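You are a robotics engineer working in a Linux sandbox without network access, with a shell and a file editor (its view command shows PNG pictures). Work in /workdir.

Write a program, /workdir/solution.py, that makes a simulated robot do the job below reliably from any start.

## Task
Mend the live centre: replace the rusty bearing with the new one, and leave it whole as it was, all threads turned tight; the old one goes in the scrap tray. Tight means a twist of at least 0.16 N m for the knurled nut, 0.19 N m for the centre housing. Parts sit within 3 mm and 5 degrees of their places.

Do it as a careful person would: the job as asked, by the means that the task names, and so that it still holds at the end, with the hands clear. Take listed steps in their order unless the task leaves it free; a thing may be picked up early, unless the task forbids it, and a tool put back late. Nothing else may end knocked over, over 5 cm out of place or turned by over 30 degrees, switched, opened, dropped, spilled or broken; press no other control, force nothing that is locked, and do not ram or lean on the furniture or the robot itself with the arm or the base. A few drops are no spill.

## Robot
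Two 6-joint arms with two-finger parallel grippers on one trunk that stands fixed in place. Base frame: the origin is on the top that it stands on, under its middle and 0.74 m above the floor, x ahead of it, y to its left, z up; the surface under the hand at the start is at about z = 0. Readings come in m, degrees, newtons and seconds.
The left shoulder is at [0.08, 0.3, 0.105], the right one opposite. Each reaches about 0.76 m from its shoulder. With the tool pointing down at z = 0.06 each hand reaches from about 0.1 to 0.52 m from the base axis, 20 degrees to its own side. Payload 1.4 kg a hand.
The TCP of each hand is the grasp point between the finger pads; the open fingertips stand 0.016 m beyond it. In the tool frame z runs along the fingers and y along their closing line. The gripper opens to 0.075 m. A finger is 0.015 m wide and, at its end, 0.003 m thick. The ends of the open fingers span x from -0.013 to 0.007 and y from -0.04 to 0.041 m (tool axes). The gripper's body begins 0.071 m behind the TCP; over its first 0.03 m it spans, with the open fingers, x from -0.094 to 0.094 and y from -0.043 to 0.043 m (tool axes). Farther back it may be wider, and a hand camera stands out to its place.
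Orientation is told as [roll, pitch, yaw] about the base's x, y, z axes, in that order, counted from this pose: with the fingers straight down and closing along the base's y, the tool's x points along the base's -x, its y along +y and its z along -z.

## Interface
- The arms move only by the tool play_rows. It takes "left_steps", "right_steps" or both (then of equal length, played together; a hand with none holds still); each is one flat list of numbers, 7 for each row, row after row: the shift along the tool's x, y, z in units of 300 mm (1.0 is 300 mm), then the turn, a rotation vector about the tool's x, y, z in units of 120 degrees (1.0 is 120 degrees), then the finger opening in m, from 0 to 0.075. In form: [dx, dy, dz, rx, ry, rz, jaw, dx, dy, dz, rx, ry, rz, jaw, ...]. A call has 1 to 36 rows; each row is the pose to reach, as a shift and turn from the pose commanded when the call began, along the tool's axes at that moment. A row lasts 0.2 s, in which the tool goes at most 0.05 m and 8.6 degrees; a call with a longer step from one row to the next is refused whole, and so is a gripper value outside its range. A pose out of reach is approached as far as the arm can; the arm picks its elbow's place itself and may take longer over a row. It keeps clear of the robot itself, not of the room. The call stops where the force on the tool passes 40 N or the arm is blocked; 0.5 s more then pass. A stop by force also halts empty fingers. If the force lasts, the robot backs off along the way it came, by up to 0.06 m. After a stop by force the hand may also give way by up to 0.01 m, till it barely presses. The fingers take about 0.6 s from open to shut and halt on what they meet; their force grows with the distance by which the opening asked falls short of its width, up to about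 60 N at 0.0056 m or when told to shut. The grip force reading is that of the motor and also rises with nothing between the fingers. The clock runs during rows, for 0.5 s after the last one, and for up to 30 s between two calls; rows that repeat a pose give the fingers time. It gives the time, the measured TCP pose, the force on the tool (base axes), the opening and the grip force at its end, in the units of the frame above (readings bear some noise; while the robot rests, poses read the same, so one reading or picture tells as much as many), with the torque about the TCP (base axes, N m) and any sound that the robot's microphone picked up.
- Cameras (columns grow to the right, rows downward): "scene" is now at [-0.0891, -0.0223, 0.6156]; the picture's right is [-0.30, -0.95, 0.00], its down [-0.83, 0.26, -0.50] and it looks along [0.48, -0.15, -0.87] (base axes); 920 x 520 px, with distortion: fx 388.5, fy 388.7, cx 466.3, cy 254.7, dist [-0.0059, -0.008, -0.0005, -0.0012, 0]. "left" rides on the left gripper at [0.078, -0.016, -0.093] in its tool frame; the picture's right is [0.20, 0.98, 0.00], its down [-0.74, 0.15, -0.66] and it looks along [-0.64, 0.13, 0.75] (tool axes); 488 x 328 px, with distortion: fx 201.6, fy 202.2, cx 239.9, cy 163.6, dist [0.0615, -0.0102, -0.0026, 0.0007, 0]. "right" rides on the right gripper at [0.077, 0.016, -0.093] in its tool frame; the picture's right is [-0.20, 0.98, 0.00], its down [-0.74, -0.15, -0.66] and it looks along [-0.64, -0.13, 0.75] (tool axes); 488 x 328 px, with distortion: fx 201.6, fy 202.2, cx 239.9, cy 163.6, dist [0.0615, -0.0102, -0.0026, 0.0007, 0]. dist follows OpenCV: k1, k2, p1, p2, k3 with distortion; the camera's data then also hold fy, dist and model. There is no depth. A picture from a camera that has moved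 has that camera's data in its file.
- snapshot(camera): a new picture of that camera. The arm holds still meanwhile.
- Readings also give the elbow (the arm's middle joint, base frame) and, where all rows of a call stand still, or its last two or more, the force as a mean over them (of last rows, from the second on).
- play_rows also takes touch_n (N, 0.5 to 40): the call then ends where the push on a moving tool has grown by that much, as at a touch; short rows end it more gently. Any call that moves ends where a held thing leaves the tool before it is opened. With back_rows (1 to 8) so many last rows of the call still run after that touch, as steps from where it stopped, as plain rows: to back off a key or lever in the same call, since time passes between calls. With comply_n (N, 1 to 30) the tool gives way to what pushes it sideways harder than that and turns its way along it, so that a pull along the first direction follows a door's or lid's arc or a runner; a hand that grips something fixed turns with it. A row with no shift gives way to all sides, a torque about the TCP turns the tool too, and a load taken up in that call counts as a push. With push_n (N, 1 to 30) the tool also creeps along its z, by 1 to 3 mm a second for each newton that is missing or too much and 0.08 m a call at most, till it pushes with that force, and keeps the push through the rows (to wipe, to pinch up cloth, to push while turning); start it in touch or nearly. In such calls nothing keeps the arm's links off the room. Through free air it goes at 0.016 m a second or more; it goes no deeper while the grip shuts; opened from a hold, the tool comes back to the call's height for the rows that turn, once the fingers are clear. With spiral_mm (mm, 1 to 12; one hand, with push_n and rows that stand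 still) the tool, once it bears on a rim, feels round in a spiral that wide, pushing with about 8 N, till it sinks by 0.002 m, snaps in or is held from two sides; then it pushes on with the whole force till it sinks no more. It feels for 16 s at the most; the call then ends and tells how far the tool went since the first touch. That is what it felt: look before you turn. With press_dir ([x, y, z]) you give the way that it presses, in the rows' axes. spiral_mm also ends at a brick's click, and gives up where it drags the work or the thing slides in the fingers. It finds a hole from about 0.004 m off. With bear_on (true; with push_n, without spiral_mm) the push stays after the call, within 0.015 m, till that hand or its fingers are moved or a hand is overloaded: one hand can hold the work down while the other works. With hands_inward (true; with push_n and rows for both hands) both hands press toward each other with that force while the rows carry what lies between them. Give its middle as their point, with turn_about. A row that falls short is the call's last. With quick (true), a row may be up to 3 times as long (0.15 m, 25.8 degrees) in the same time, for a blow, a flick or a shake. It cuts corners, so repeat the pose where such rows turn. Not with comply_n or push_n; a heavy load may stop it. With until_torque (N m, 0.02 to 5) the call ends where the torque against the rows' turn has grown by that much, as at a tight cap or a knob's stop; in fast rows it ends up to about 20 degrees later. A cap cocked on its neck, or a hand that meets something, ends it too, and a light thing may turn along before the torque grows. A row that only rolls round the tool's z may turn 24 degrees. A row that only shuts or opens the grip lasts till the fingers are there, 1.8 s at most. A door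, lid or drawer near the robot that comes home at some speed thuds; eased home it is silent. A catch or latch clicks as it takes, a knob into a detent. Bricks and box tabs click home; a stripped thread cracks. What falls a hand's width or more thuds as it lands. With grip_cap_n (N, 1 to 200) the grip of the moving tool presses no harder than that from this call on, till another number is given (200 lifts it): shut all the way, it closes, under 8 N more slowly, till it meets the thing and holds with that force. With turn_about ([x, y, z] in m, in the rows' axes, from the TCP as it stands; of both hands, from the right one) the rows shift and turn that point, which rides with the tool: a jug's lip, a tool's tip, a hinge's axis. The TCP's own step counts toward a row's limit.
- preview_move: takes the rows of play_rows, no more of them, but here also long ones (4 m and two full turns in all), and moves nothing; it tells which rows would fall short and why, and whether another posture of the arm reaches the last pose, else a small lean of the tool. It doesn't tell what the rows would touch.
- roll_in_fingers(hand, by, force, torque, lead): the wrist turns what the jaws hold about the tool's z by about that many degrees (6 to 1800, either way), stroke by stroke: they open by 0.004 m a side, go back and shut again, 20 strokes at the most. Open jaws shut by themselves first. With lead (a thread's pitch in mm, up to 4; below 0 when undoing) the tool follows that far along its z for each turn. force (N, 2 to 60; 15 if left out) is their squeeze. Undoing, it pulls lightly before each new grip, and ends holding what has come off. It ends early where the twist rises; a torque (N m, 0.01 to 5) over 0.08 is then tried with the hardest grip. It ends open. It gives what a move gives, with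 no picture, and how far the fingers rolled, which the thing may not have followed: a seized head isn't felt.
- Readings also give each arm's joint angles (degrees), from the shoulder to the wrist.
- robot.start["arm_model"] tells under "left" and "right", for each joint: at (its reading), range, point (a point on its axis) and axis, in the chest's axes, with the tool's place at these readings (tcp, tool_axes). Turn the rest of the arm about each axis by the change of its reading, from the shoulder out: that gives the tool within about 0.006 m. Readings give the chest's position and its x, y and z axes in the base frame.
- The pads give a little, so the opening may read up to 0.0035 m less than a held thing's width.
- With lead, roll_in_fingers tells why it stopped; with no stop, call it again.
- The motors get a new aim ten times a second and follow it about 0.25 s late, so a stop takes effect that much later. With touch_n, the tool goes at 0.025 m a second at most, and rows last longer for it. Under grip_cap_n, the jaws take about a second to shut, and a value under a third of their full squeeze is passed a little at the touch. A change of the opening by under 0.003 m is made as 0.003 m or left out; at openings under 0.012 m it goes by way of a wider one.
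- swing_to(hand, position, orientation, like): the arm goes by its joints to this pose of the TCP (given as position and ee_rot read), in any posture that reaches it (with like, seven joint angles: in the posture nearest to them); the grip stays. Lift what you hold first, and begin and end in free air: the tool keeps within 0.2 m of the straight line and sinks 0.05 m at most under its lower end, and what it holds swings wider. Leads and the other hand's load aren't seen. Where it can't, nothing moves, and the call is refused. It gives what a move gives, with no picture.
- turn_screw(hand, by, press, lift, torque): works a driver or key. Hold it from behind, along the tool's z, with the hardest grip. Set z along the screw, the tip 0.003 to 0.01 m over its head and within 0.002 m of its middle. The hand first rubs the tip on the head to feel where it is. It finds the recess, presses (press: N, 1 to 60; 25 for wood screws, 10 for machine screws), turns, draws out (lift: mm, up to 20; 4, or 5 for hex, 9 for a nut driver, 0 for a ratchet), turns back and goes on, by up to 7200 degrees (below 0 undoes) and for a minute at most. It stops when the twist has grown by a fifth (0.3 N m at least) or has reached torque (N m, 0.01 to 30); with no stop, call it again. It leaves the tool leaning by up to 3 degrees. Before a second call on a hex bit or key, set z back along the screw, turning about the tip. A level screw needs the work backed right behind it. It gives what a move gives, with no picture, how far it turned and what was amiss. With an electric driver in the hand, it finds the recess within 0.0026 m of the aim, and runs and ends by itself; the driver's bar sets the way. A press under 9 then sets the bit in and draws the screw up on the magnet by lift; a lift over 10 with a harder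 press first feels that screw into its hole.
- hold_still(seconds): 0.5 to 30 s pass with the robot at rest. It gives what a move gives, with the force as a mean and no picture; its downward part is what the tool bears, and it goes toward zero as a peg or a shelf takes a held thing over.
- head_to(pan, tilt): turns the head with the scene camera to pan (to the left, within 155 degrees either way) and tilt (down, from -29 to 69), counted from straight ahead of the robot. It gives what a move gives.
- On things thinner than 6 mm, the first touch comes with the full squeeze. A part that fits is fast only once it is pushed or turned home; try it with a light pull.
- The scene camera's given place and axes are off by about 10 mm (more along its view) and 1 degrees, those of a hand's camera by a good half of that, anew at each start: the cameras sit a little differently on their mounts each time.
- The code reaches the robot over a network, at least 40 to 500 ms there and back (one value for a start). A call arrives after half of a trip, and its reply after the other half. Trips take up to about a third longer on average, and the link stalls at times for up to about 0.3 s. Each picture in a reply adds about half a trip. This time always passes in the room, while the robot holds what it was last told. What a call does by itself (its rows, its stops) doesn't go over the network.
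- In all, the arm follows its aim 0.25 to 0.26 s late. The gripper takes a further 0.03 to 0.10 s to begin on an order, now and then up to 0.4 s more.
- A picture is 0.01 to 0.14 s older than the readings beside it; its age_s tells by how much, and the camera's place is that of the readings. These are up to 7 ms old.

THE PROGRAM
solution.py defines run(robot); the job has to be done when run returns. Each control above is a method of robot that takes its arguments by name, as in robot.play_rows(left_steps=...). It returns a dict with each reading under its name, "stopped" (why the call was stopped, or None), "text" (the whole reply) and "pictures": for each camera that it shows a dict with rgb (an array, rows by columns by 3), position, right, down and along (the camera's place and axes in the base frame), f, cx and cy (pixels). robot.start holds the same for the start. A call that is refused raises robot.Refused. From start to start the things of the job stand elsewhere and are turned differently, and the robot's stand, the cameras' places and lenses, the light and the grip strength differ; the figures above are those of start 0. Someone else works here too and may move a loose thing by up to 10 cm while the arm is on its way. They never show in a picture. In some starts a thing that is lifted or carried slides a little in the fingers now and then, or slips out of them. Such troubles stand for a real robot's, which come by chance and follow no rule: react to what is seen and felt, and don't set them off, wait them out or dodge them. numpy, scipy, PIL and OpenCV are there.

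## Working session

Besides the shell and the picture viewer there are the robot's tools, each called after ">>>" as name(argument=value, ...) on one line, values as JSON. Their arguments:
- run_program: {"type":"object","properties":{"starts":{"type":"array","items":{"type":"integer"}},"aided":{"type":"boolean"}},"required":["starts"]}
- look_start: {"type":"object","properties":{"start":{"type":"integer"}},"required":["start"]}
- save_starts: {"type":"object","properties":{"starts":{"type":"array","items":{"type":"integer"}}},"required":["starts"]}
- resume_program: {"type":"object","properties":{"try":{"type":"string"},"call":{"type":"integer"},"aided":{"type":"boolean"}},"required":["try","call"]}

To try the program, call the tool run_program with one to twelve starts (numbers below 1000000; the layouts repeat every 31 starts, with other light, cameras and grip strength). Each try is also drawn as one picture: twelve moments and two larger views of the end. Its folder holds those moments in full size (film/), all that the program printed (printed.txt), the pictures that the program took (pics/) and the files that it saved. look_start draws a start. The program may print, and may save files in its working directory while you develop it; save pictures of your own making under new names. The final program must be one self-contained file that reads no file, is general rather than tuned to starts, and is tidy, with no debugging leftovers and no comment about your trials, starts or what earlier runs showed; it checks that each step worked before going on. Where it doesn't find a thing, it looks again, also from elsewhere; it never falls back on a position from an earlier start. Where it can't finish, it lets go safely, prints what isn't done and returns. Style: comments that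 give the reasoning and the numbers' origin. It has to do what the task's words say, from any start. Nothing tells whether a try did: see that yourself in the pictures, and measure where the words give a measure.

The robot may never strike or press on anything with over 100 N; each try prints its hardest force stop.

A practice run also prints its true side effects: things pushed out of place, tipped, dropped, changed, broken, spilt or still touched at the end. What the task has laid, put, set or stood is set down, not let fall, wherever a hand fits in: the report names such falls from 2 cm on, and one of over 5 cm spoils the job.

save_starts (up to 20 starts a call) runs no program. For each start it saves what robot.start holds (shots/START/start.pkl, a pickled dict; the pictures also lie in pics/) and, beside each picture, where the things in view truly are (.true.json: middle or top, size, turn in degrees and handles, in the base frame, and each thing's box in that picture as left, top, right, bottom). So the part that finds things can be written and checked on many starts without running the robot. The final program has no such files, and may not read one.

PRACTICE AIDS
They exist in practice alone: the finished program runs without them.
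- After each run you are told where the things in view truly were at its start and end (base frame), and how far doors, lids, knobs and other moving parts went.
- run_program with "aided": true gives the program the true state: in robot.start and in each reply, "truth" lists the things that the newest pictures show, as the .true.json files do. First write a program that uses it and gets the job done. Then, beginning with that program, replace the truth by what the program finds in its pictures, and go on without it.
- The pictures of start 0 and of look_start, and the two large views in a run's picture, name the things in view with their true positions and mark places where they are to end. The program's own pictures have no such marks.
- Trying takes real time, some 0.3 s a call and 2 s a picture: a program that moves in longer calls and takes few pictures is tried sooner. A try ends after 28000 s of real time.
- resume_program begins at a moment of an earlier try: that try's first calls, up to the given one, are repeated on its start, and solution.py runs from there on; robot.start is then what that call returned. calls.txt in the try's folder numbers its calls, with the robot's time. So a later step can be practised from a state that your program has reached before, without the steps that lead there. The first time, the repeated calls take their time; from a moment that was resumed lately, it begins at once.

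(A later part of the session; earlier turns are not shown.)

```bash
cd /workdir; grep -l "left the tool" runs/*/out.txt | wc -l; for f in $(grep -l "left the tool" runs/*/out.txt); do grep -H -A3 "left the tool" $f | grep -v PRINT | grep -v "===" | cut -c1-200 | head -3; done | head -150
```

```text
54
runs/010_start2/out.txt:    TEXT: ['heard: thud, thud', 'stopped in row 5 (right hand): the held thing left the tool; the commanded pose is now the measured one']
runs/010_start2/out.txt-      miss [-0.33  0.83  0.18  0.69  0.34 -0.01] [ 1.8 -3.2 -2.9]
runs/010_start2/out.txt-[move] t=289.4 p=[0.0793, -0.1063, 0.0293] e=[-0.2, 1.6, 84.3] F=[0.0, 0.1, 2.3] T=[-0.07, 0.01, -0.03] o=0.0 g=30.5 q=[84.4, -1.2, 128.6, 54.3, 90.2, 0.1] lag=[-0.3, 1.0, 0.9,
runs/023_start2/out.txt:    #26 t=70.9 play_ r n=7 p=[205.2, -98.4, 278.6] e=[-3.1, -41.1, 71.7] F=[1.1, -0.1, -0.6] Tz=0.01 o=0.0 g=45.3 ['stopped in row 7 (right hand): the held thing left the tool;
runs/023_start2/out.txt-        T centre housing [0.19, -0.11, 0.129] tilt 0 z [0.051, 0.207]
runs/023_start2/out.txt-    #27 t=72.5 play_ r n=3 p=[205.6, -97.2, 277.5] e=[0.0, -40.6, 69.8] F=[-2.1, 0.3, -3.0] Tz=-0.07 o=0.0553 g=0.1 
runs/024_start12/out.txt:    #12 t=20.4 play_ r n=16 p=[194.2, -169.3, 154.1] e=[-1.2, -6.0, 39.4] F=[0.6, -0.2, 3.4] Tz=0.01 o=0.0346 g=0.7 ['stopped in row 1 (right hand): the held thing left the to
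runs/024_start12/out.txt-  stroke turned 0.40 twist 0.01 lag [0. 0. 0. 0. 0. 0.]
runs/024_start12/out.txt-    #13 t=21.9 play_ r n=3 p=[194.0, -168.8, 154.4] e=[-1.5, -6.1, 39.4] F=[-0.2, -0.8, 0.1] Tz=0.07 o=0.0547 g=0.1 
runs/024_start14/out.txt:    #12 t=20.1 play_ l n=22 p=[188.6, 79.6, 155.7] e=[1.4, -0.3, -106.3] F=[0.3, 0.9, -0.1] Tz=-0.03 o=0.0381 g=0.1 ['stopped in row 4 (left hand): the held thing left the too
runs/024_start14/out.txt-  stroke turned 0.67 twist 0.03 lag [0. 0. 0. 0. 0. 0.]
runs/024_start14/out.txt-    #13 t=21.4 play_ l n=3 p=[189.6, 80.4, 155.6] e=[1.2, -0.3, -106.2] F=[-1.8, 2.4, -2.1] Tz=0.03 o=0.0554 g=0.0 
runs/024_start17/out.txt:    #12 t=24.4 play_ r n=17 p=[139.0, -150.1, 158.8] e=[2.5, -2.3, 14.7] F=[0.8, 1.9, 0.8] Tz=0.01 o=0.0379 g=0.0 ['stopped in row 4 (right hand): the held thing left the tool
runs/024_start17/out.txt-  stroke turned 0.43 twist 0.01 lag [0. 0. 0. 0. 0. 0.]
runs/024_start17/out.txt-    #13 t=26.0 play_ r n=3 p=[139.2, -149.9, 157.8] e=[2.1, -2.1, 14.2] F=[-0.5, -0.9, -1.0] Tz=0.04 o=0.0545 g=0.1 
runs/026_start1/out.txt:    #133 t=284.2 play_ l n=4 p=[186.3, 183.4, 158.0] e=[-2.5, -2.4, -9.9] F=[-2.2, -0.3, -1.5] Tz=0.0 o=0.0023 g=0.1 ['stopped in row 4 (left hand): the held thing left the too
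runs/026_start1/out.txt-        T red bearing [0.19, 0.19, 0.102] tilt 0 z [0.097, 0.106]
runs/026_start14/out.txt:    #104 t=226.4 play_ l n=3 p=[189.4, 79.1, 107.2] e=[0.2, -1.4, -61.6] F=[0.5, 1.2, 1.6] Tz=0.0 o=0.023 g=19.2 ['stopped in row 2 (left hand): the held thing left the tool; 
runs/026_start14/out.txt-    #105 t=228.0 play_ l n=5 p=[190.5, 79.9, 113.5] e=[0.1, -1.4, -61.8] F=[-0.6, -0.6, -1.4] Tz=0.01 o=0.023 g=19.3 
runs/026_start14/out.txt-        T black distance ring [0.19, 0.09, 0.099] tilt 0 z [0.095, 0.103]
runs/026_start15/out.txt:    #138 t=306.3 play_ r n=7 p=[134.8, -109.3, 139.1] e=[1.9, 0.4, 63.8] F=[0.1, -1.9, -1.9] Tz=0.04 o=0.0164 g=0.0 ['stopped in row 5 (right hand): the held thing left the to
runs/026_start15/out.txt-        T rusty bearing [0.14, -0.11, 0.058] tilt 0 z [0.052, 0.063]
runs/026_start25/out.txt:    #317 t=599.2 play_ r n=24 p=[175.2, -126.5, 138.1] e=[3.0, 4.6, 58.8] F=[-0.2, 1.1, 0.9] Tz=-0.01 o=0.0 g=40.4 ['stopped in row 17 (right hand): the held thing left the to
runs/026_start25/out.txt-  stroke turned -1.17 twist 0.01 lag [0. 0. 0. 0. 0. 0.]
--
runs/026_start9/out.txt:    #378 t=780.2 play_ r n=15 p=[204.8, -40.2, 133.7] e=[0.8, -6.6, 36.7] F=[0.9, 0.5, -0.6] Tz=-0.02 o=0.0 g=38.9 ['stopped in row 15 (right hand): the held thing left the too
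runs/026_start9/out.txt-  stroke turned -0.12 twist 0.02 lag [0. 0. 0. 0. 0. 0.]
--
runs/029_start22/out.txt:    #626 t=1131.5 play_ l n=7 p=[201.8, 75.6, 78.7] e=[-2.6, 0.3, -51.6] F=[-0.4, 0.3, 0.5] Tz=-0.01 o=0.0051 g=0.2 ['heard: thud', 'stopped in row 7 (left hand): the held thi
runs/029_start22/out.txt-        T knurled nut [0.204, 0.083, 0.006] tilt 0 z [0.0, 0.012]
--
runs/029_start9/out.txt:    #190 t=401.1 play_ r n=12 p=[193.2, -31.4, 140.1] e=[-3.0, -6.3, 85.3] F=[-1.0, -2.2, -1.8] Tz=0.02 o=0.0 g=39.6 ['stopped in row 8 (right hand): the held thing left the to
runs/029_start9/out.txt:  stroke turned 6.66 by 146 stopped in row 8 (right hand): the held thing left the tool; the commanded pose is now the measured one
runs/029_start9/out.txt-Traceback (most recent call last):
runs/030_start62/out.txt:    #315 t=514.4 play_ r n=8 p=[188.8, -103.7, 180.8] e=[0.9, -2.7, 49.5] F=[1.6, 0.9, 1.9] Tz=0.04 o=0.0 g=15.2 ['heard: thud', 'stopped in row 6 (right hand): the held thing
runs/030_start62/out.txt-        T red bearing [0.215, 0.007, 0.005] tilt 0 z [0.0, 0.009]
runs/030_start65/out.txt:    #192 t=349.3 play_ r n=6 p=[199.3, -245.0, 126.7] e=[-1.4, 2.5, -16.1] F=[2.3, 0.5, 1.3] Tz=0.0 o=0.0045 g=0.2 ['stopped in row 6 (right hand): the held thing left the too
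runs/030_start65/out.txt-        T rusty bearing [0.172, -0.296, 0.022] tilt 118 z [-0.003, 0.046]
runs/030_start65/out.txt-        T scrap tray [0.2, -0.242, 0.013] tilt 0 z [0.0, 0.025]
runs/030_start68/out.txt:    #39 t=79.9 play_ r n=13 p=[189.9, -1.3, 222.4] e=[-2.0, -45.9, 103.2] F=[-0.1, 0.6, -0.8] Tz=0.01 o=0.0 g=39.8 ['stopped in row 9 (right hand): the held thing left the too
runs/030_start68/out.txt-    #40 t=80.7 swing r n=0 p=[193.9, 8.0, 233.2] e=[-4.8, -48.6, 105.7] F=[-0.2, 0.8, -0.8] Tz=0.01 o=0.0 g=40.0 
runs/030_start70/out.txt:    #387 t=730.9 play_ l n=11 p=[256.9, 375.3, 262.1] e=[-0.6, -47.0, 28.3] F=[-0.3, -0.1, -1.7] Tz=0.05 o=0.0 g=38.5 ['stopped in row 4 (left hand): the held thing left the t
runs/030_start70/out.txt-        T centre housing [0.245, 0.416, 0.079] tilt 2 z [0.0, 0.157]
runs/030_start77/out.txt:    #168 t=300.4 play_ r n=6 p=[135.0, -112.8, 153.4] e=[1.9, 1.0, 63.9] F=[-1.5, -2.0, -1.6] Tz=0.01 o=0.0 g=45.9 ['stopped in row 5 (right hand): the held thing left the too
runs/030_start77/out.txt-        T brass sleeve [0.14, -0.11, 0.07] tilt 0 z [0.063, 0.077]
--
runs/031_start46/out.txt:    #170 t=362.6 play_ r n=3 p=[134.3, -109.6, 80.3] e=[1.5, -0.1, 63.2] F=[0.0, 0.4, 1.2] Tz=0.0 o=0.0248 g=35.0 ['stopped in row 2 (right hand): the held thing left the tool
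runs/031_start46/out.txt-    #171 t=363.9 swing r n=0 p=[134.3, -109.6, 80.4] e=[1.5, -0.1, 63.2] F=[0.0, -1.0, 0.6] Tz=-0.01 o=0.0248 g=34.4 
runs/031_start46/out.txt-    #172 t=366.1 play_ r n=6 p=[134.9, -111.0, 89.0] e=[2.0, -0.1, 63.6] F=[-0.8, 0.0, -1.9] Tz=-0.02 o=0.0248 g=35.0 
runs/031_start72/out.txt:    #329 t=499.4 play_ r n=3 p=[372.3, -384.2, 76.5] e=[-3.0, 6.4, -18.7] F=[1.7, -1.0, -1.5] Tz=-0.05 o=0.0103 g=0.2 ['stopped in row 3 (right hand): the held thing left the 
runs/031_start72/out.txt-        T new bearing [0.371, -0.429, 0.006] tilt 0 z [0.0, 0.011]
runs/032_start101/out.txt:    #87 t=189.5 play_ l n=5 p=[195.1, -35.1, 39.6] e=[-0.1, -2.2, -68.9] F=[0.3, -0.6, 2.4] Tz=0.02 o=0.0146 g=29.0 ['stopped in row 5 (left hand): the held thing left the to
runs/032_start101/out.txt-        T knurled nut [0.19, -0.029, 0.015] tilt 56 z [-0.005, 0.035]
runs/032_start101/out.txt-    #88 t=190.4 swing l n=0 p=[195.0, -35.0, 39.7] e=[-0.1, -2.2, -68.9] F=[-0.6, 0.2, -0.2] Tz=0.02 o=0.0146 g=33.2 
runs/032_start102/out.txt:    #133 t=262.8 play_ r n=3 p=[187.4, -53.8, 107.8] e=[-0.3, -1.7, 62.9] F=[-0.6, 2.3, 0.5] Tz=-0.01 o=0.0227 g=35.2 ['stopped in row 1 (right hand): the held thing left the
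runs/032_start102/out.txt-    #134 t=263.7 swing r n=0 p=[187.5, -53.6, 107.3] e=[-0.5, -1.7, 63.1] F=[-0.4, 0.6, 0.6] Tz=0.02 o=0.0227 g=30.1 
runs/032_start102/out.txt-    #135 t=264.8 play_ r n=2 p=[186.3, -51.8, 109.3] e=[-0.3, -1.8, 64.1] F=[-1.5, -3.1, -2.1] Tz=-0.06 o=0.0497 g=0.0 
runs/032_start68/out.txt:    #174 t=312.9 play_ r n=7 p=[210.7, -152.7, 140.6] e=[2.3, -1.0, 42.3] F=[0.2, -0.4, -0.5] Tz=0.03 o=0.0115 g=31.6 ['stopped in row 5 (right hand): the held thing left the 
runs/032_start68/out.txt-        T rusty bearing [0.212, -0.156, 0.058] tilt 0 z [0.052, 0.063]
runs/032_start72/out.txt:    #127 t=240.3 play_ r n=8 p=[144.6, -73.2, 149.5] e=[-0.6, 4.0, 75.9] F=[-0.2, 0.1, 0.9] Tz=0.0 o=0.0 g=20.0 ['heard: thud', 'stopped in row 5 (right hand): the held thing 
runs/032_start72/out.txt-        T knurled nut [-0.001, -0.056, 0.015] tilt 90 z [-0.004, 0.033]
runs/037_start77/out.txt:    #161 t=294.8 play_ r n=8 p=[229.4, 15.7, 117.3] e=[2.3, -8.7, 74.0] F=[1.1, 2.6, 1.3] Tz=0.04 o=0.0 g=42.8 ['heard: thud', 'stopped in row 5 (right hand): the held thing l
runs/037_start77/out.txt-        T brass sleeve [0.238, 0.084, 0.013] tilt 90 z [0.0, 0.026]
runs/037_start81/out.txt:    #328 t=507.8 play_ r n=7 p=[202.6, -127.4, 173.7] e=[1.7, -4.0, 51.1] F=[0.0, -0.3, -0.5] Tz=0.01 o=0.0 g=30.0 ['heard: thud', 'stopped in row 6 (right hand): the held thi
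runs/037_start81/out.txt-        T knurled nut [0.16, -0.038, 0.006] tilt 180 z [0.0, 0.012]
runs/040_start12/out.txt:    #226 t=411.8 play_ r n=3 p=[195.1, -165.1, 81.1] e=[-2.8, 2.4, 45.0] F=[-0.2, 0.7, 0.4] Tz=0.02 o=0.0243 g=30.1 ['stopped in row 2 (right hand): the held thing left the to
runs/040_start12/out.txt-    #227 t=412.6 swing r n=0 p=[195.2, -165.4, 81.2] e=[-2.9, 2.4, 45.0] F=[0.4, -0.7, -0.2] Tz=-0.05 o=0.0243 g=30.3 
runs/040_start12/out.txt-    #228 t=414.4 play_ r n=6 p=[195.5, -166.7, 89.5] e=[-1.9, 2.4, 45.1] F=[-0.9, 1.1, -2.7] Tz=-0.03 o=0.0243 g=30.6 
runs/040_start13/out.txt:    #126 t=276.1 play_ r n=5 p=[152.6, -57.9, 34.6] e=[-0.7, -6.7, 65.4] F=[1.7, 0.5, 0.8] Tz=0.06 o=0.0145 g=0.1 ['stopped in row 5 (right hand): the held thing left the tool
runs/040_start13/out.txt-        T green seal [0.165, -0.094, 0.004] tilt 0 z [0.0, 0.008]
runs/040_start13/out.txt-    #127 t=277.1 swing r n=0 p=[152.9, -58.3, 34.9] e=[-0.6, -6.7, 65.3] F=[-0.1, -0.4, -0.3] Tz=0.02 o=0.0 g=40.4 
runs/040_start16/out.txt:    #212 t=371.4 play_ r n=3 p=[196.0, 65.9, 48.9] e=[-1.7, 19.5, 177.1] F=[0.7, -0.1, -1.4] Tz=-0.03 o=0.009 g=0.0 ['stopped in row 3 (right hand): the held thing left the to
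runs/040_start16/out.txt-        T thrust race [0.212, 0.058, 0.006] tilt 0 z [0.0, 0.012]
runs/040_start16/out.txt-inject failed the thrust race slipped out
runs/040_start2/out.txt:    #223 t=404.2 play_ r n=6 p=[193.3, -111.3, 147.2] e=[-1.1, 0.9, 55.1] F=[-0.2, 0.5, -0.4] Tz=-0.01 o=0.0 g=28.2 ['stopped in row 5 (right hand): the held thing left the too
runs/040_start2/out.txt-        T brass sleeve [0.19, -0.11, 0.07] tilt 0 z [0.063, 0.077]
runs/041_start81/out.txt:    #45 t=89.5 play_ r n=7 p=[227.2, -141.4, 252.1] e=[-0.9, -41.9, 59.4] F=[-0.4, 0.1, -0.5] Tz=-0.03 o=0.0 g=39.5 ['stopped in row 4 (right hand): the held thing left the to
runs/041_start81/out.txt-        T centre housing [0.212, -0.156, 0.129] tilt 0 z [0.051, 0.207]
--
runs/043_start1/out.txt:    #177 t=337.0 play_ l n=5 p=[65.8, -26.9, 27.8] e=[-3.6, 18.5, -48.0] F=[-0.4, 0.1, 0.4] Tz=-0.01 o=0.0 g=33.6 ['stopped in row 5 (left hand): the held thing left the tool; 
runs/043_start1/out.txt-        T green seal [0.074, -0.011, 0.004] tilt 0 z [0.0, 0.008]
runs/043_start1/out.txt-    #178 t=337.9 swing l n=0 p=[66.2, -26.9, 27.8] e=[-3.6, 18.5, -47.9] F=[-0.1, 0.0, -0.5] Tz=-0.01 o=0.0 g=38.0 
runs/044_start68/out.txt:    #148 t=272.4 play_ r n=5 p=[212.2, -152.2, 156.2] e=[2.9, -1.3, 42.6] F=[-1.4, -0.9, -1.0] Tz=0.0 o=0.0 g=40.2 ['stopped in row 5 (right hand): the held thing left the too
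runs/044_start68/out.txt-        T thrust race [0.212, -0.156, 0.083] tilt 0 z [0.077, 0.089]
--
runs/044_start72/out.txt:    #192 t=327.8 play_ r n=5 p=[147.3, -177.3, 157.6] e=[-1.5, -0.1, 37.0] F=[1.3, -0.2, -1.1] Tz=-0.02 o=0.0 g=2.7 ['stopped in row 5 (right hand): the held thing left the to
runs/044_start72/out.txt-        T thrust race [0.14, -0.16, 0.083] tilt 0 z [0.077, 0.089]
--
runs/044_start81/out.txt:    #165 t=300.3 play_ r n=10 p=[284.1, -406.3, 73.7] e=[0.3, 0.7, -26.3] F=[-0.7, -0.9, 0.4] Tz=0.04 o=0.0 g=0.1 ['stopped in row 10 (right hand): the held thing left the too
runs/044_start81/out.txt-        T brass sleeve [0.238, -0.386, 0.007] tilt 0 z [0.0, 0.014]
runs/044_start97/out.txt:    #165 t=363.7 play_ r n=3 p=[214.5, -163.9, 81.8] e=[-1.3, 2.1, 44.1] F=[-1.0, -1.4, -0.7] Tz=-0.01 o=0.0251 g=33.7 ['stopped in row 3 (right hand): the held thing left the
runs/044_start97/out.txt-    #166 t=364.9 swing r n=0 p=[214.3, -163.9, 81.8] e=[-1.3, 2.1, 44.1] F=[-0.6, -0.1, -0.1] Tz=-0.02 o=0.0251 g=33.6 
runs/044_start97/out.txt-    #167 t=367.1 play_ r n=6 p=[213.9, -162.9, 89.2] e=[-2.5, 1.8, 44.0] F=[-0.4, -0.7, -3.1] Tz=0.05 o=0.0251 g=34.1 
runs/045_start106/out.txt:    #105 t=215.2 play_ r n=5 p=[265.0, -63.7, 34.7] e=[-1.0, -7.3, 47.8] F=[0.4, -1.1, 1.6] Tz=-0.01 o=0.0 g=37.8 ['stopped in row 5 (right hand): the held thing left the too
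runs/045_start106/out.txt-        T green seal [0.268, -0.094, 0.004] tilt 0 z [0.0, 0.008]
runs/045_start106/out.txt-    #106 t=216.0 swing r n=0 p=[265.2, -63.9, 35.2] e=[-0.9, -7.3, 47.6] F=[0.0, 0.0, 1.2] Tz=-0.01 o=0.0 g=37.5 
runs/045_start110/out.txt:    #164 t=329.4 play_ r n=3 p=[137.2, -145.4, 82.5] e=[0.2, -3.2, 48.9] F=[0.7, 1.2, 1.1] Tz=-0.01 o=0.0245 g=34.8 ['stopped in row 3 (right hand): the held thing left the t
runs/045_start110/out.txt-    #165 t=330.4 swing r n=0 p=[137.2, -145.5, 82.6] e=[0.2, -3.2, 48.8] F=[0.9, -0.6, 0.2] Tz=0.02 o=0.0245 g=30.8 
runs/045_start110/out.txt-    #166 t=332.4 play_ r n=6 p=[139.0, -147.6, 91.7] e=[0.2, -3.1, 49.1] F=[-2.0, 2.0, -2.7] Tz=-0.03 o=0.0245 g=31.1 
runs/045_start72/out.txt:    #261 t=428.8 play_ r n=3 p=[367.4, -379.1, 45.4] e=[-2.9, 3.3, -18.6] F=[-0.5, 0.0, -2.7] Tz=0.0 o=0.0 g=0.0 ['stopped in row 1 (right hand): the held thing left the tool;
runs/045_start72/out.txt-        T brass sleeve [0.363, -0.383, 0.007] tilt 0 z [0.0, 0.014]
runs/045_start72/out.txt-    #262 t=429.5 swing r n=0 p=[368.2, -379.2, 45.2] e=[-2.8, 3.2, -18.8] F=[-0.1, -0.4, -0.3] Tz=0.02 o=0.0 g=0.0 
runs/046_start16/out.txt:    #66 t=85.0 play_ r n=3 p=[197.9, -26.6, 162.9] e=[-4.2, -15.2, 40.5] F=[0.3, -0.1, -0.7] Tz=0.01 o=0.0 g=44.2 ['stopped in row 3 (right hand): the held thing left the tool
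runs/046_start16/out.txt:CURVE do 4 Tz 0.01 lead 5.37 handyaw 40.0 true -89.0 stopped in row 3 (right hand): the held thing left the tool; the commanded pose is now the measured one []
runs/046_start16/out.txt-    #67 t=86.2 play_ r n=3 p=[198.1, -25.3, 163.0] e=[-3.9, -15.7, 37.7] F=[3.7, -1.3, -0.1] Tz=0.1 o=0.0 g=44.3 
runs/046_start2/out.txt:    #59 t=77.3 play_ r n=3 p=[189.5, -84.4, 160.0] e=[-4.8, -8.0, 64.4] F=[0.8, 0.2, 0.6] Tz=0.0 o=0.0 g=45.2 ['stopped in row 3 (right hand): the held thing left the tool; the
runs/046_start2/out.txt:CURVE do 4 Tz 0.0 lead 3.96 handyaw 64.5 true -90.0 stopped in row 3 (right hand): the held thing left the tool; the commanded pose is now the measured one []
runs/046_start2/out.txt-    #60 t=78.5 play_ r n=3 p=[188.0, -83.0, 159.8] e=[-4.4, -8.3, 61.9] F=[1.4, 0.3, 0.1] Tz=0.06 o=0.0 g=45.0 
runs/047_start72/out.txt:    #283 t=428.1 play_ r n=7 p=[161.9, -164.5, 245.3] e=[0.5, -34.0, 57.0] F=[-0.9, 0.0, -2.7] Tz=-0.03 o=0.0 g=42.9 ['stopped in row 5 (right hand): the held thing left the t
runs/047_start72/out.txt-        T centre housing [0.14, -0.16, 0.129] tilt 0 z [0.051, 0.207]
runs/049_start116/out.txt:    #138 t=251.5 play_ r n=3 p=[138.2, -157.2, 106.6] e=[0.7, 0.4, 46.3] F=[0.0, -1.0, 1.9] Tz=0.01 o=0.0224 g=33.6 ['stopped in row 2 (right hand): the held thing left the t
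runs/049_start116/out.txt-    #139 t=252.2 swing r n=0 p=[138.0, -157.2, 106.6] e=[0.7, 0.4, 46.4] F=[0.3, 0.3, 0.8] Tz=-0.02 o=0.0224 g=34.1 
runs/049_start116/out.txt-    #140 t=254.0 play_ r n=6 p=[137.7, -158.5, 116.4] e=[0.2, -0.2, 46.9] F=[-0.5, -0.2, -2.7] Tz=-0.03 o=0.0224 g=33.9 
runs/049_start117/out.txt:    #161 t=301.8 play_ r n=3 p=[181.6, -96.9, 80.8] e=[1.9, -3.3, 53.9] F=[0.6, 1.2, 1.6] Tz=-0.02 o=0.0245 g=31.1 ['stopped in row 2 (right hand): the held thing left the to
runs/049_start117/out.txt-    #162 t=302.6 swing r n=0 p=[181.5, -97.0, 80.9] e=[1.8, -3.3, 53.9] F=[0.2, 0.0, 1.1] Tz=-0.01 o=0.0245 g=31.4 
runs/049_start117/out.txt-    #163 t=304.5 play_ r n=6 p=[180.1, -97.2, 89.3] e=[1.8, -3.0, 54.1] F=[0.0, 0.5, -2.8] Tz=0.0 o=0.0245 g=31.5 
runs/049_start118/out.txt:    #158 t=296.1 play_ r n=6 p=[185.8, -107.4, 154.8] e=[3.2, -0.7, 57.0] F=[-1.0, 0.7, 0.5] Tz=0.0 o=0.0 g=2.5 ['stopped in row 6 (right hand): the held thing left the tool;
runs/049_start118/out.txt-        T brass sleeve [0.19, -0.11, 0.07] tilt 0 z [0.063, 0.077]
--
runs/049_start123/out.txt:    #419 t=832.4 play_ r n=6 p=[326.4, -552.1, 185.3] e=[-2.5, -39.2, -43.2] F=[-0.6, 0.5, -1.4] Tz=0.01 o=0.0 g=44.4 ['stopped in row 6 (right hand): the held thing left the
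runs/049_start123/out.txt-        T centre housing [0.312, -0.555, 0.078] tilt 0 z [0.0, 0.156]
runs/049_start125/out.txt:    #245 t=399.5 play_ l n=3 p=[106.2, 77.0, 47.8] e=[-1.5, -3.3, -73.4] F=[-0.2, 0.1, -1.3] Tz=0.0 o=0.0054 g=0.1 ['stopped in row 3 (left hand): the held thing left the too
runs/049_start125/out.txt-        T thrust race [0.118, 0.09, 0.006] tilt 0 z [0.0, 0.012]
runs/050_start130/out.txt:    #85 t=192.7 play_ r n=10 p=[84.5, -115.6, 170.7] e=[-1.9, 0.6, 110.0] F=[0.7, -0.7, -2.9] Tz=0.05 o=0.0 g=13.2 ['heard: thud', 'stopped in row 6 (right hand): the held th
runs/050_start130/out.txt-        T knurled nut [0.058, -0.12, 0.006] tilt 0 z [0.0, 0.012]
runs/050_start131/out.txt:    #131 t=300.1 play_ r n=4 p=[208.9, -144.3, 158.3] e=[1.2, -3.7, 41.4] F=[0.4, 0.2, -0.3] Tz=0.01 o=0.0 g=23.4 ['stopped in row 4 (right hand): the held thing left the too
runs/050_start131/out.txt-        T black distance ring [0.212, -0.156, 0.093] tilt 0 z [0.089, 0.097]
runs/050_start132/out.txt:    #140 t=259.3 play_ l n=7 p=[252.6, -15.1, 139.1] e=[-1.4, -3.3, -34.5] F=[0.4, 0.4, 0.0] Tz=0.01 o=0.0 g=43.2 ['heard: thud', 'stopped in row 5 (left hand): the held thin
runs/050_start132/out.txt-        T thrust race [0.196, -0.143, 0.006] tilt 0 z [0.0, 0.012]
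runs/050_start132/out.txt-        T scrap tray [0.199, -0.257, 0.013] tilt 0 z [0.0, 0.025]
runs/050_start133/out.txt:    #130 t=261.3 play_ r n=10 p=[312.5, -312.4, 74.4] e=[-0.4, -1.0, -0.7] F=[-0.4, 1.0, 1.0] Tz=0.03 o=0.0106 g=0.0 ['stopped in row 10 (right hand): the held thing left the
runs/050_start133/out.txt-        T black distance ring [0.307, -0.312, 0.004] tilt 0 z [0.0, 0.008]
runs/050_start135/out.txt:    #342 t=513.0 play_ r n=7 p=[231.4, -149.7, 176.0] e=[0.2, -2.0, 51.1] F=[1.7, 1.4, 1.0] Tz=0.0 o=0.0 g=29.2 ['stopped in row 4 (right hand): the held thing left the tool;
runs/050_start135/out.txt-        T knurled nut [0.214, -0.059, 0.006] tilt 180 z [0.0, 0.012]
--
runs/050_start137/out.txt:    #89 t=192.4 play_ r n=10 p=[155.0, -98.0, 180.6] e=[-3.4, -3.8, 86.4] F=[-0.2, -0.2, 0.8] Tz=-0.05 o=0.0 g=0.0 ['stopped in row 6 (right hand): the held thing left the to
runs/050_start137/out.txt-        T knurled nut [0.406, -0.857, -0.067] tilt 136 z [-0.084, -0.05]
runs/050_start138/out.txt:    #128 t=239.9 play_ l n=8 p=[130.7, -68.5, 82.8] e=[0.1, -1.5, -108.0] F=[0.9, 0.6, 0.0] Tz=-0.03 o=0.0 g=29.7 ['heard: thud', 'stopped in row 7 (left hand): the held thin
runs/050_start138/out.txt-        T black distance ring [0.097, -0.035, 0.004] tilt 0 z [0.0, 0.008]
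--
runs/050_start139/out.txt:    #90 t=216.9 play_ r n=5 p=[129.9, 31.1, 31.8] e=[1.4, -0.3, 73.6] F=[1.2, -0.1, 2.4] Tz=0.01 o=0.0 g=10.6 ['stopped in row 5 (right hand): the held thing left the tool; t
runs/050_start139/out.txt-        T knurled nut [0.134, 0.031, 0.006] tilt 0 z [0.0, 0.012]
runs/050_start139/out.txt-    #91 t=218.0 swing r n=0 p=[130.2, 31.0, 31.9] e=[1.6, -0.4, 73.6] F=[0.0, -0.4, 0.3] Tz=0.04 o=0.0 g=10.5 
```

```bash
cd /workdir; grep -H "T knurled nut.*tilt 1[0-9][0-9]" runs/*/out.txt | awk -F: '{print $1}' | uniq -c; for r in 030_start69 037_start81 040_start12 042_start9; do echo == $r; grep -n "T knurled nut.*tilt 1[0-9][0-9]" runs/$r/out.txt | sed -n '1p;$p'; grep "PRINT" runs/$r/out.txt | tail -8 | cut -c1-200; done
```

```text
      1 runs/030_start69/out.txt
      1 runs/037_start81/out.txt
      1 runs/040_start12/out.txt
      6 runs/042_start9/out.txt
    894 runs/050_start135/out.txt
      1 runs/050_start137/out.txt
== 030_start69
1647:        T knurled nut [0.125, -0.297, 0.006] tilt 180 z [0.0, 0.012]
1647:        T knurled nut [0.125, -0.297, 0.006] tilt 180 z [0.0, 0.012]
PRINT Knurled nut: the fingers missed it; trying again.
PRINT Knurled nut: the fingers missed it; trying again.
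PRINT Knurled nut: the fingers missed it; trying again.
PRINT Knurled nut: the fingers missed it; trying again.
PRINT Knurled nut: the fingers missed it; trying again.
PRINT Knurled nut: the fingers missed it; trying again.
PRINT Knurled nut: the fingers missed it; trying again.
PRINT Not done: the knurled nut would not go where it belongs.
== 037_start81
745:        T knurled nut [0.16, -0.038, 0.006] tilt 180 z [0.0, 0.012]
745:        T knurled nut [0.16, -0.038, 0.006] tilt 180 z [0.0, 0.012]
PRINT Knurled nut: the hand has no room there; trying again.
PRINT Knurled nut: the hand has no room there; trying again.
PRINT Knurled nut: the hand has no room there; trying again.
PRINT Knurled nut: the hand has no room there; trying again.
PRINT Knurled nut: the hand has no room there; trying again.
PRINT Knurled nut: the hand has no room there; trying again.
PRINT Knurled nut: the hand has no room there; trying again.
PRINT Not done: the knurled nut would not go where it belongs.
== 040_start12
211:        T knurled nut [0.22, -0.472, 0.01] tilt 180 z [0.004, 0.016]
211:        T knurled nut [0.22, -0.472, 0.01] tilt 180 z [0.004, 0.016]
== 042_start9
625:        T knurled nut [0.109, -0.108, 0.006] tilt 180 z [0.0, 0.012]
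669:        T knurled nut [0.118, 0.042, 0.006] tilt 179 z [0.0, 0.012]
PRINT Thrust race: injected; trying again.
PRINT Looking for the thrust race.
PRINT Brass spacer: injected; trying again.
PRINT Looking for the brass spacer.
PRINT Looking for the brass spacer.
PRINT Rusty bearing: injected; trying again.
PRINT Looking for the rusty bearing.
PRINT New bearing: the arm would meet the robot's own body; trying again.
```

```bash
cd /workdir; grep -n "dipped\|pull: \|T knurled" runs/050_start135/out.txt | sed -n '1,140p' | cut -c1-150
```

```text
128:        T knurled nut [0.14, -0.16, 0.121] tilt 0 z [0.115, 0.127]
153:        T knurled nut [0.14, -0.16, 0.123] tilt 0 z [0.117, 0.129]
164:        T knurled nut [0.14, -0.16, 0.125] tilt 0 z [0.119, 0.131]
180:        T knurled nut [0.14, -0.16, 0.127] tilt 0 z [0.121, 0.133]
191:        T knurled nut [0.14, -0.16, 0.129] tilt 0 z [0.123, 0.135]
203:        T knurled nut [0.141, -0.159, 0.14] tilt 2 z [0.133, 0.146]
207:        T knurled nut [0.14, -0.159, 0.145] tilt 4 z [0.138, 0.152]
211:        T knurled nut [0.255, -0.147, 0.062] tilt 2 z [0.055, 0.068]
218:        T knurled nut [0.254, -0.147, 0.017] tilt 2 z [0.01, 0.024]
220:        T knurled nut [0.252, -0.149, 0.007] tilt 2 z [0.0, 0.014]
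223:        T knurled nut [0.252, -0.149, 0.006] tilt 0 z [0.0, 0.012]
446:  dipped to [  0.64  -1.57 -11.39]
506:  dipped to [-1.19 -1.15 -9.68]
566:  dipped to [ -0.48  -0.93 -10.44]
618:  dipped to [ -1.55  -1.47 -10.73]
678:  dipped to [-0.53 -1.73 -9.9 ]
733:  dipped to [ -1.25  -1.32 -10.39]
764:        T knurled nut [0.252, -0.146, 0.034] tilt 0 z [0.028, 0.041]
768:        T knurled nut [0.214, -0.059, 0.006] tilt 180 z [0.0, 0.012]
792:        T knurled nut [0.214, -0.057, 0.034] tilt 180 z [0.028, 0.04]
796:        T knurled nut [0.142, -0.159, 0.149] tilt 176 z [0.142, 0.156]
798:        T knurled nut [0.141, -0.158, 0.143] tilt 176 z [0.136, 0.15]
806:        T knurled nut [0.137, -0.162, 0.144] tilt 177 z [0.137, 0.151]
811:        T knurled nut [0.139, -0.161, 0.144] tilt 176 z [0.136, 0.151]
816:        T knurled nut [0.137, -0.16, 0.144] tilt 176 z [0.137, 0.151]
820:        T knurled nut [0.14, -0.159, 0.127] tilt 176 z [0.119, 0.134]
821:  dipped to [-1.17 -1.15 -6.67]
823:        T knurled nut [0.14, -0.159, 0.124] tilt 177 z [0.117, 0.131]
825:        T knurled nut [0.141, -0.158, 0.132] tilt 177 z [0.125, 0.139]
826:  pull: rose 7.8
829:        T knurled nut [0.14, -0.158, 0.145] tilt 179 z [0.139, 0.151]
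832:        T knurled nut [0.14, -0.159, 0.143] tilt 176 z [0.136, 0.151]
840:        T knurled nut [0.138, -0.161, 0.143] tilt 176 z [0.136, 0.15]
848:        T knurled nut [0.14, -0.159, 0.128] tilt 177 z [0.12, 0.135]
849:  dipped to [-0.65 -1.58 -5.64]
851:        T knurled nut [0.14, -0.159, 0.125] tilt 178 z [0.118, 0.132]
853:        T knurled nut [0.141, -0.159, 0.13] tilt 177 z [0.123, 0.137]
854:  pull: rose 5.5
857:        T knurled nut [0.139, -0.158, 0.145] tilt 179 z [0.139, 0.151]
860:        T knurled nut [0.139, -0.159, 0.144] tilt 175 z [0.136, 0.152]
868:        T knurled nut [0.139, -0.162, 0.144] tilt 176 z [0.137, 0.152]
871:        T knurled nut [0.139, -0.16, 0.144] tilt 175 z [0.136, 0.152]
879:        T knurled nut [0.141, -0.16, 0.127] tilt 177 z [0.12, 0.134]
880:  dipped to [-0.13 -1.78 -6.58]
882:        T knurled nut [0.14, -0.159, 0.124] tilt 178 z [0.117, 0.131]
884:        T knurled nut [0.14, -0.159, 0.13] tilt 178 z [0.123, 0.136]
885:  pull: rose 5.7
888:        T knurled nut [0.14, -0.158, 0.145] tilt 179 z [0.138, 0.151]
891:        T knurled nut [0.14, -0.159, 0.143] tilt 176 z [0.135, 0.151]
899:        T knurled nut [0.137, -0.16, 0.143] tilt 176 z [0.136, 0.151]
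902:        T knurled nut [0.139, -0.159, 0.143] tilt 175 z [0.136, 0.151]
905:        T knurled nut [0.139, -0.157, 0.143] tilt 175 z [0.135, 0.151]
908:        T knurled nut [0.138, -0.159, 0.143] tilt 175 z [0.136, 0.151]
912:        T knurled nut [0.14, -0.159, 0.128] tilt 177 z [0.121, 0.135]
913:  dipped to [-0.77 -1.39 -5.27]
915:        T knurled nut [0.14, -0.159, 0.126] tilt 178 z [0.119, 0.132]
917:        T knurled nut [0.141, -0.159, 0.132] tilt 178 z [0.126, 0.139]
918:  pull: rose 6.9
921:        T knurled nut [0.139, -0.157, 0.145] tilt 179 z [0.138, 0.151]
924:        T knurled nut [0.139, -0.158, 0.143] tilt 176 z [0.136, 0.151]
932:        T knurled nut [0.137, -0.162, 0.144] tilt 176 z [0.136, 0.151]
938:        T knurled nut [0.14, -0.159, 0.126] tilt 176 z [0.119, 0.134]
939:  dipped to [-0.42 -1.58 -6.78]
941:        T knurled nut [0.14, -0.159, 0.124] tilt 177 z [0.117, 0.131]
943:        T knurled nut [0.14, -0.159, 0.13] tilt 178 z [0.123, 0.137]
944:  pull: rose 6.3
947:        T knurled nut [0.139, -0.157, 0.145] tilt 179 z [0.138, 0.151]
950:        T knurled nut [0.139, -0.159, 0.144] tilt 175 z [0.136, 0.151]
958:        T knurled nut [0.14, -0.161, 0.144] tilt 176 z [0.137, 0.151]
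964:        T knurled nut [0.141, -0.16, 0.127] tilt 177 z [0.12, 0.135]
965:  dipped to [-0.01 -1.8  -5.71]
968:        T knurled nut [0.141, -0.158, 0.133] tilt 178 z [0.126, 0.139]
969:  pull: rose 7.3
972:        T knurled nut [0.139, -0.157, 0.145] tilt 179 z [0.139, 0.151]
975:        T knurled nut [0.139, -0.159, 0.143] tilt 176 z [0.136, 0.151]
986:        T knurled nut [0.141, -0.156, 0.131] tilt 178 z [0.124, 0.137]
987:  dipped to [ 0.44  1.87 -2.7 ]
989:        T knurled nut [0.142, -0.155, 0.131] tilt 180 z [0.125, 0.137]
991:        T knurled nut [0.142, -0.153, 0.137] tilt 179 z [0.13, 0.143]
992:  pull: rose 5.6
995:        T knurled nut [0.139, -0.157, 0.145] tilt 179 z [0.139, 0.151]
998:        T knurled nut [0.14, -0.159, 0.144] tilt 175 z [0.136, 0.152]
1006:        T knurled nut [0.136, -0.16, 0.144] tilt 176 z [0.137, 0.152]
1009:        T knurled nut [0.137, -0.158, 0.144] tilt 176 z [0.136, 0.152]
1014:        T knurled nut [0.137, -0.16, 0.144] tilt 176 z [0.137, 0.152]
1018:        T knurled nut [0.138, -0.157, 0.131] tilt 178 z [0.124, 0.138]
1019:  dipped to [-2.39  0.43 -2.45]
1021:        T knurled nut [0.14, -0.159, 0.13] tilt 179 z [0.124, 0.136]
1023:        T knurled nut [0.141, -0.157, 0.137] tilt 180 z [0.131, 0.144]
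1024:  pull: rose 7.4
1027:        T knurled nut [0.14, -0.157, 0.145] tilt 179 z [0.139, 0.152]
1030:        T knurled nut [0.139, -0.158, 0.144] tilt 176 z [0.136, 0.151]
1038:        T knurled nut [0.136, -0.163, 0.144] tilt 177 z [0.137, 0.152]
1046:        T knurled nut [0.137, -0.16, 0.131] tilt 177 z [0.124, 0.138]
1047:  dipped to [-3.78 -2.01 -1.82]
1049:        T knurled nut [0.14, -0.16, 0.128] tilt 178 z [0.122, 0.135]
1051:        T knurled nut [0.141, -0.158, 0.136] tilt 179 z [0.13, 0.143]
1052:  pull: rose 8.2
1055:        T knurled nut [0.14, -0.157, 0.145] tilt 179 z [0.139, 0.151]
1058:        T knurled nut [0.14, -0.159, 0.144] tilt 176 z [0.137, 0.152]
1066:        T knurled nut [0.139, -0.163, 0.144] tilt 176 z [0.137, 0.151]
1076:        T knurled nut [0.141, -0.16, 0.126] tilt 176 z [0.118, 0.134]
1077:  dipped to [-0.17 -2.29 -6.96]
1079:        T knurled nut [0.14, -0.159, 0.124] tilt 177 z [0.116, 0.131]
1081:        T knurled nut [0.141, -0.159, 0.131] tilt 177 z [0.124, 0.138]
1082:  pull: rose 7.2
1085:        T knurled nut [0.14, -0.158, 0.144] tilt 179 z [0.138, 0.151]
1088:        T knurled nut [0.251, -0.149, 0.064] tilt 180 z [0.058, 0.07]
1095:        T knurled nut [0.253, -0.149, 0.02] tilt 180 z [0.014, 0.026]
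1097:        T knurled nut [0.251, -0.15, 0.006] tilt 180 z [0.0, 0.012]
1110:        T knurled nut [0.249, -0.149, 0.006] tilt 180 z [0.0, 0.012]
1115:        T knurled nut [0.249, -0.146, 0.034] tilt 180 z [0.028, 0.04]
1119:        T knurled nut [0.137, -0.158, 0.148] tilt 177 z [0.141, 0.155]
1121:        T knurled nut [0.139, -0.156, 0.143] tilt 176 z [0.135, 0.15]
1129:        T knurled nut [0.138, -0.161, 0.143] tilt 176 z [0.136, 0.15]
1133:        T knurled nut [0.14, -0.16, 0.127] tilt 176 z [0.119, 0.134]
1134:  dipped to [ 0.19 -2.25 -6.53]
1136:        T knurled nut [0.14, -0.159, 0.124] tilt 177 z [0.117, 0.131]
1138:        T knurled nut [0.14, -0.159, 0.13] tilt 177 z [0.123, 0.137]
1139:  pull: rose 5.8
1142:        T knurled nut [0.139, -0.158, 0.145] tilt 179 z [0.139, 0.152]
1145:        T knurled nut [0.14, -0.158, 0.143] tilt 176 z [0.135, 0.15]
1153:        T knurled nut [0.137, -0.161, 0.143] tilt 176 z [0.136, 0.151]
1159:        T knurled nut [0.14, -0.159, 0.127] tilt 177 z [0.12, 0.134]
1160:  dipped to [-0.7  -1.13 -6.31]
1162:        T knurled nut [0.14, -0.159, 0.125] tilt 178 z [0.118, 0.131]
1164:        T knurled nut [0.141, -0.158, 0.13] tilt 177 z [0.123, 0.137]
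1165:  pull: rose 5.7
1168:        T knurled nut [0.139, -0.157, 0.145] tilt 179 z [0.139, 0.151]
1171:        T knurled nut [0.14, -0.159, 0.143] tilt 176 z [0.136, 0.151]
1179:        T knurled nut [0.14, -0.161, 0.144] tilt 176 z [0.136, 0.151]
1189:        T knurled nut [0.14, -0.159, 0.128] tilt 177 z [0.121, 0.135]
1190:  dipped to [-0.82 -1.6  -5.67]
1192:        T knurled nut [0.14, -0.159, 0.125] tilt 178 z [0.119, 0.132]
1194:        T knurled nut [0.14, -0.158, 0.132] tilt 178 z [0.125, 0.139]
1195:  pull: rose 6.7
1198:        T knurled nut [0.14, -0.157, 0.145] tilt 179 z [0.139, 0.152]
1201:        T knurled nut [0.139, -0.158, 0.144] tilt 176 z [0.136, 0.151]
1212:        T knurled nut [0.139, -0.157, 0.131] tilt 178 z [0.124, 0.138]
1213:  dipped to [-1.08  0.62 -2.43]
```

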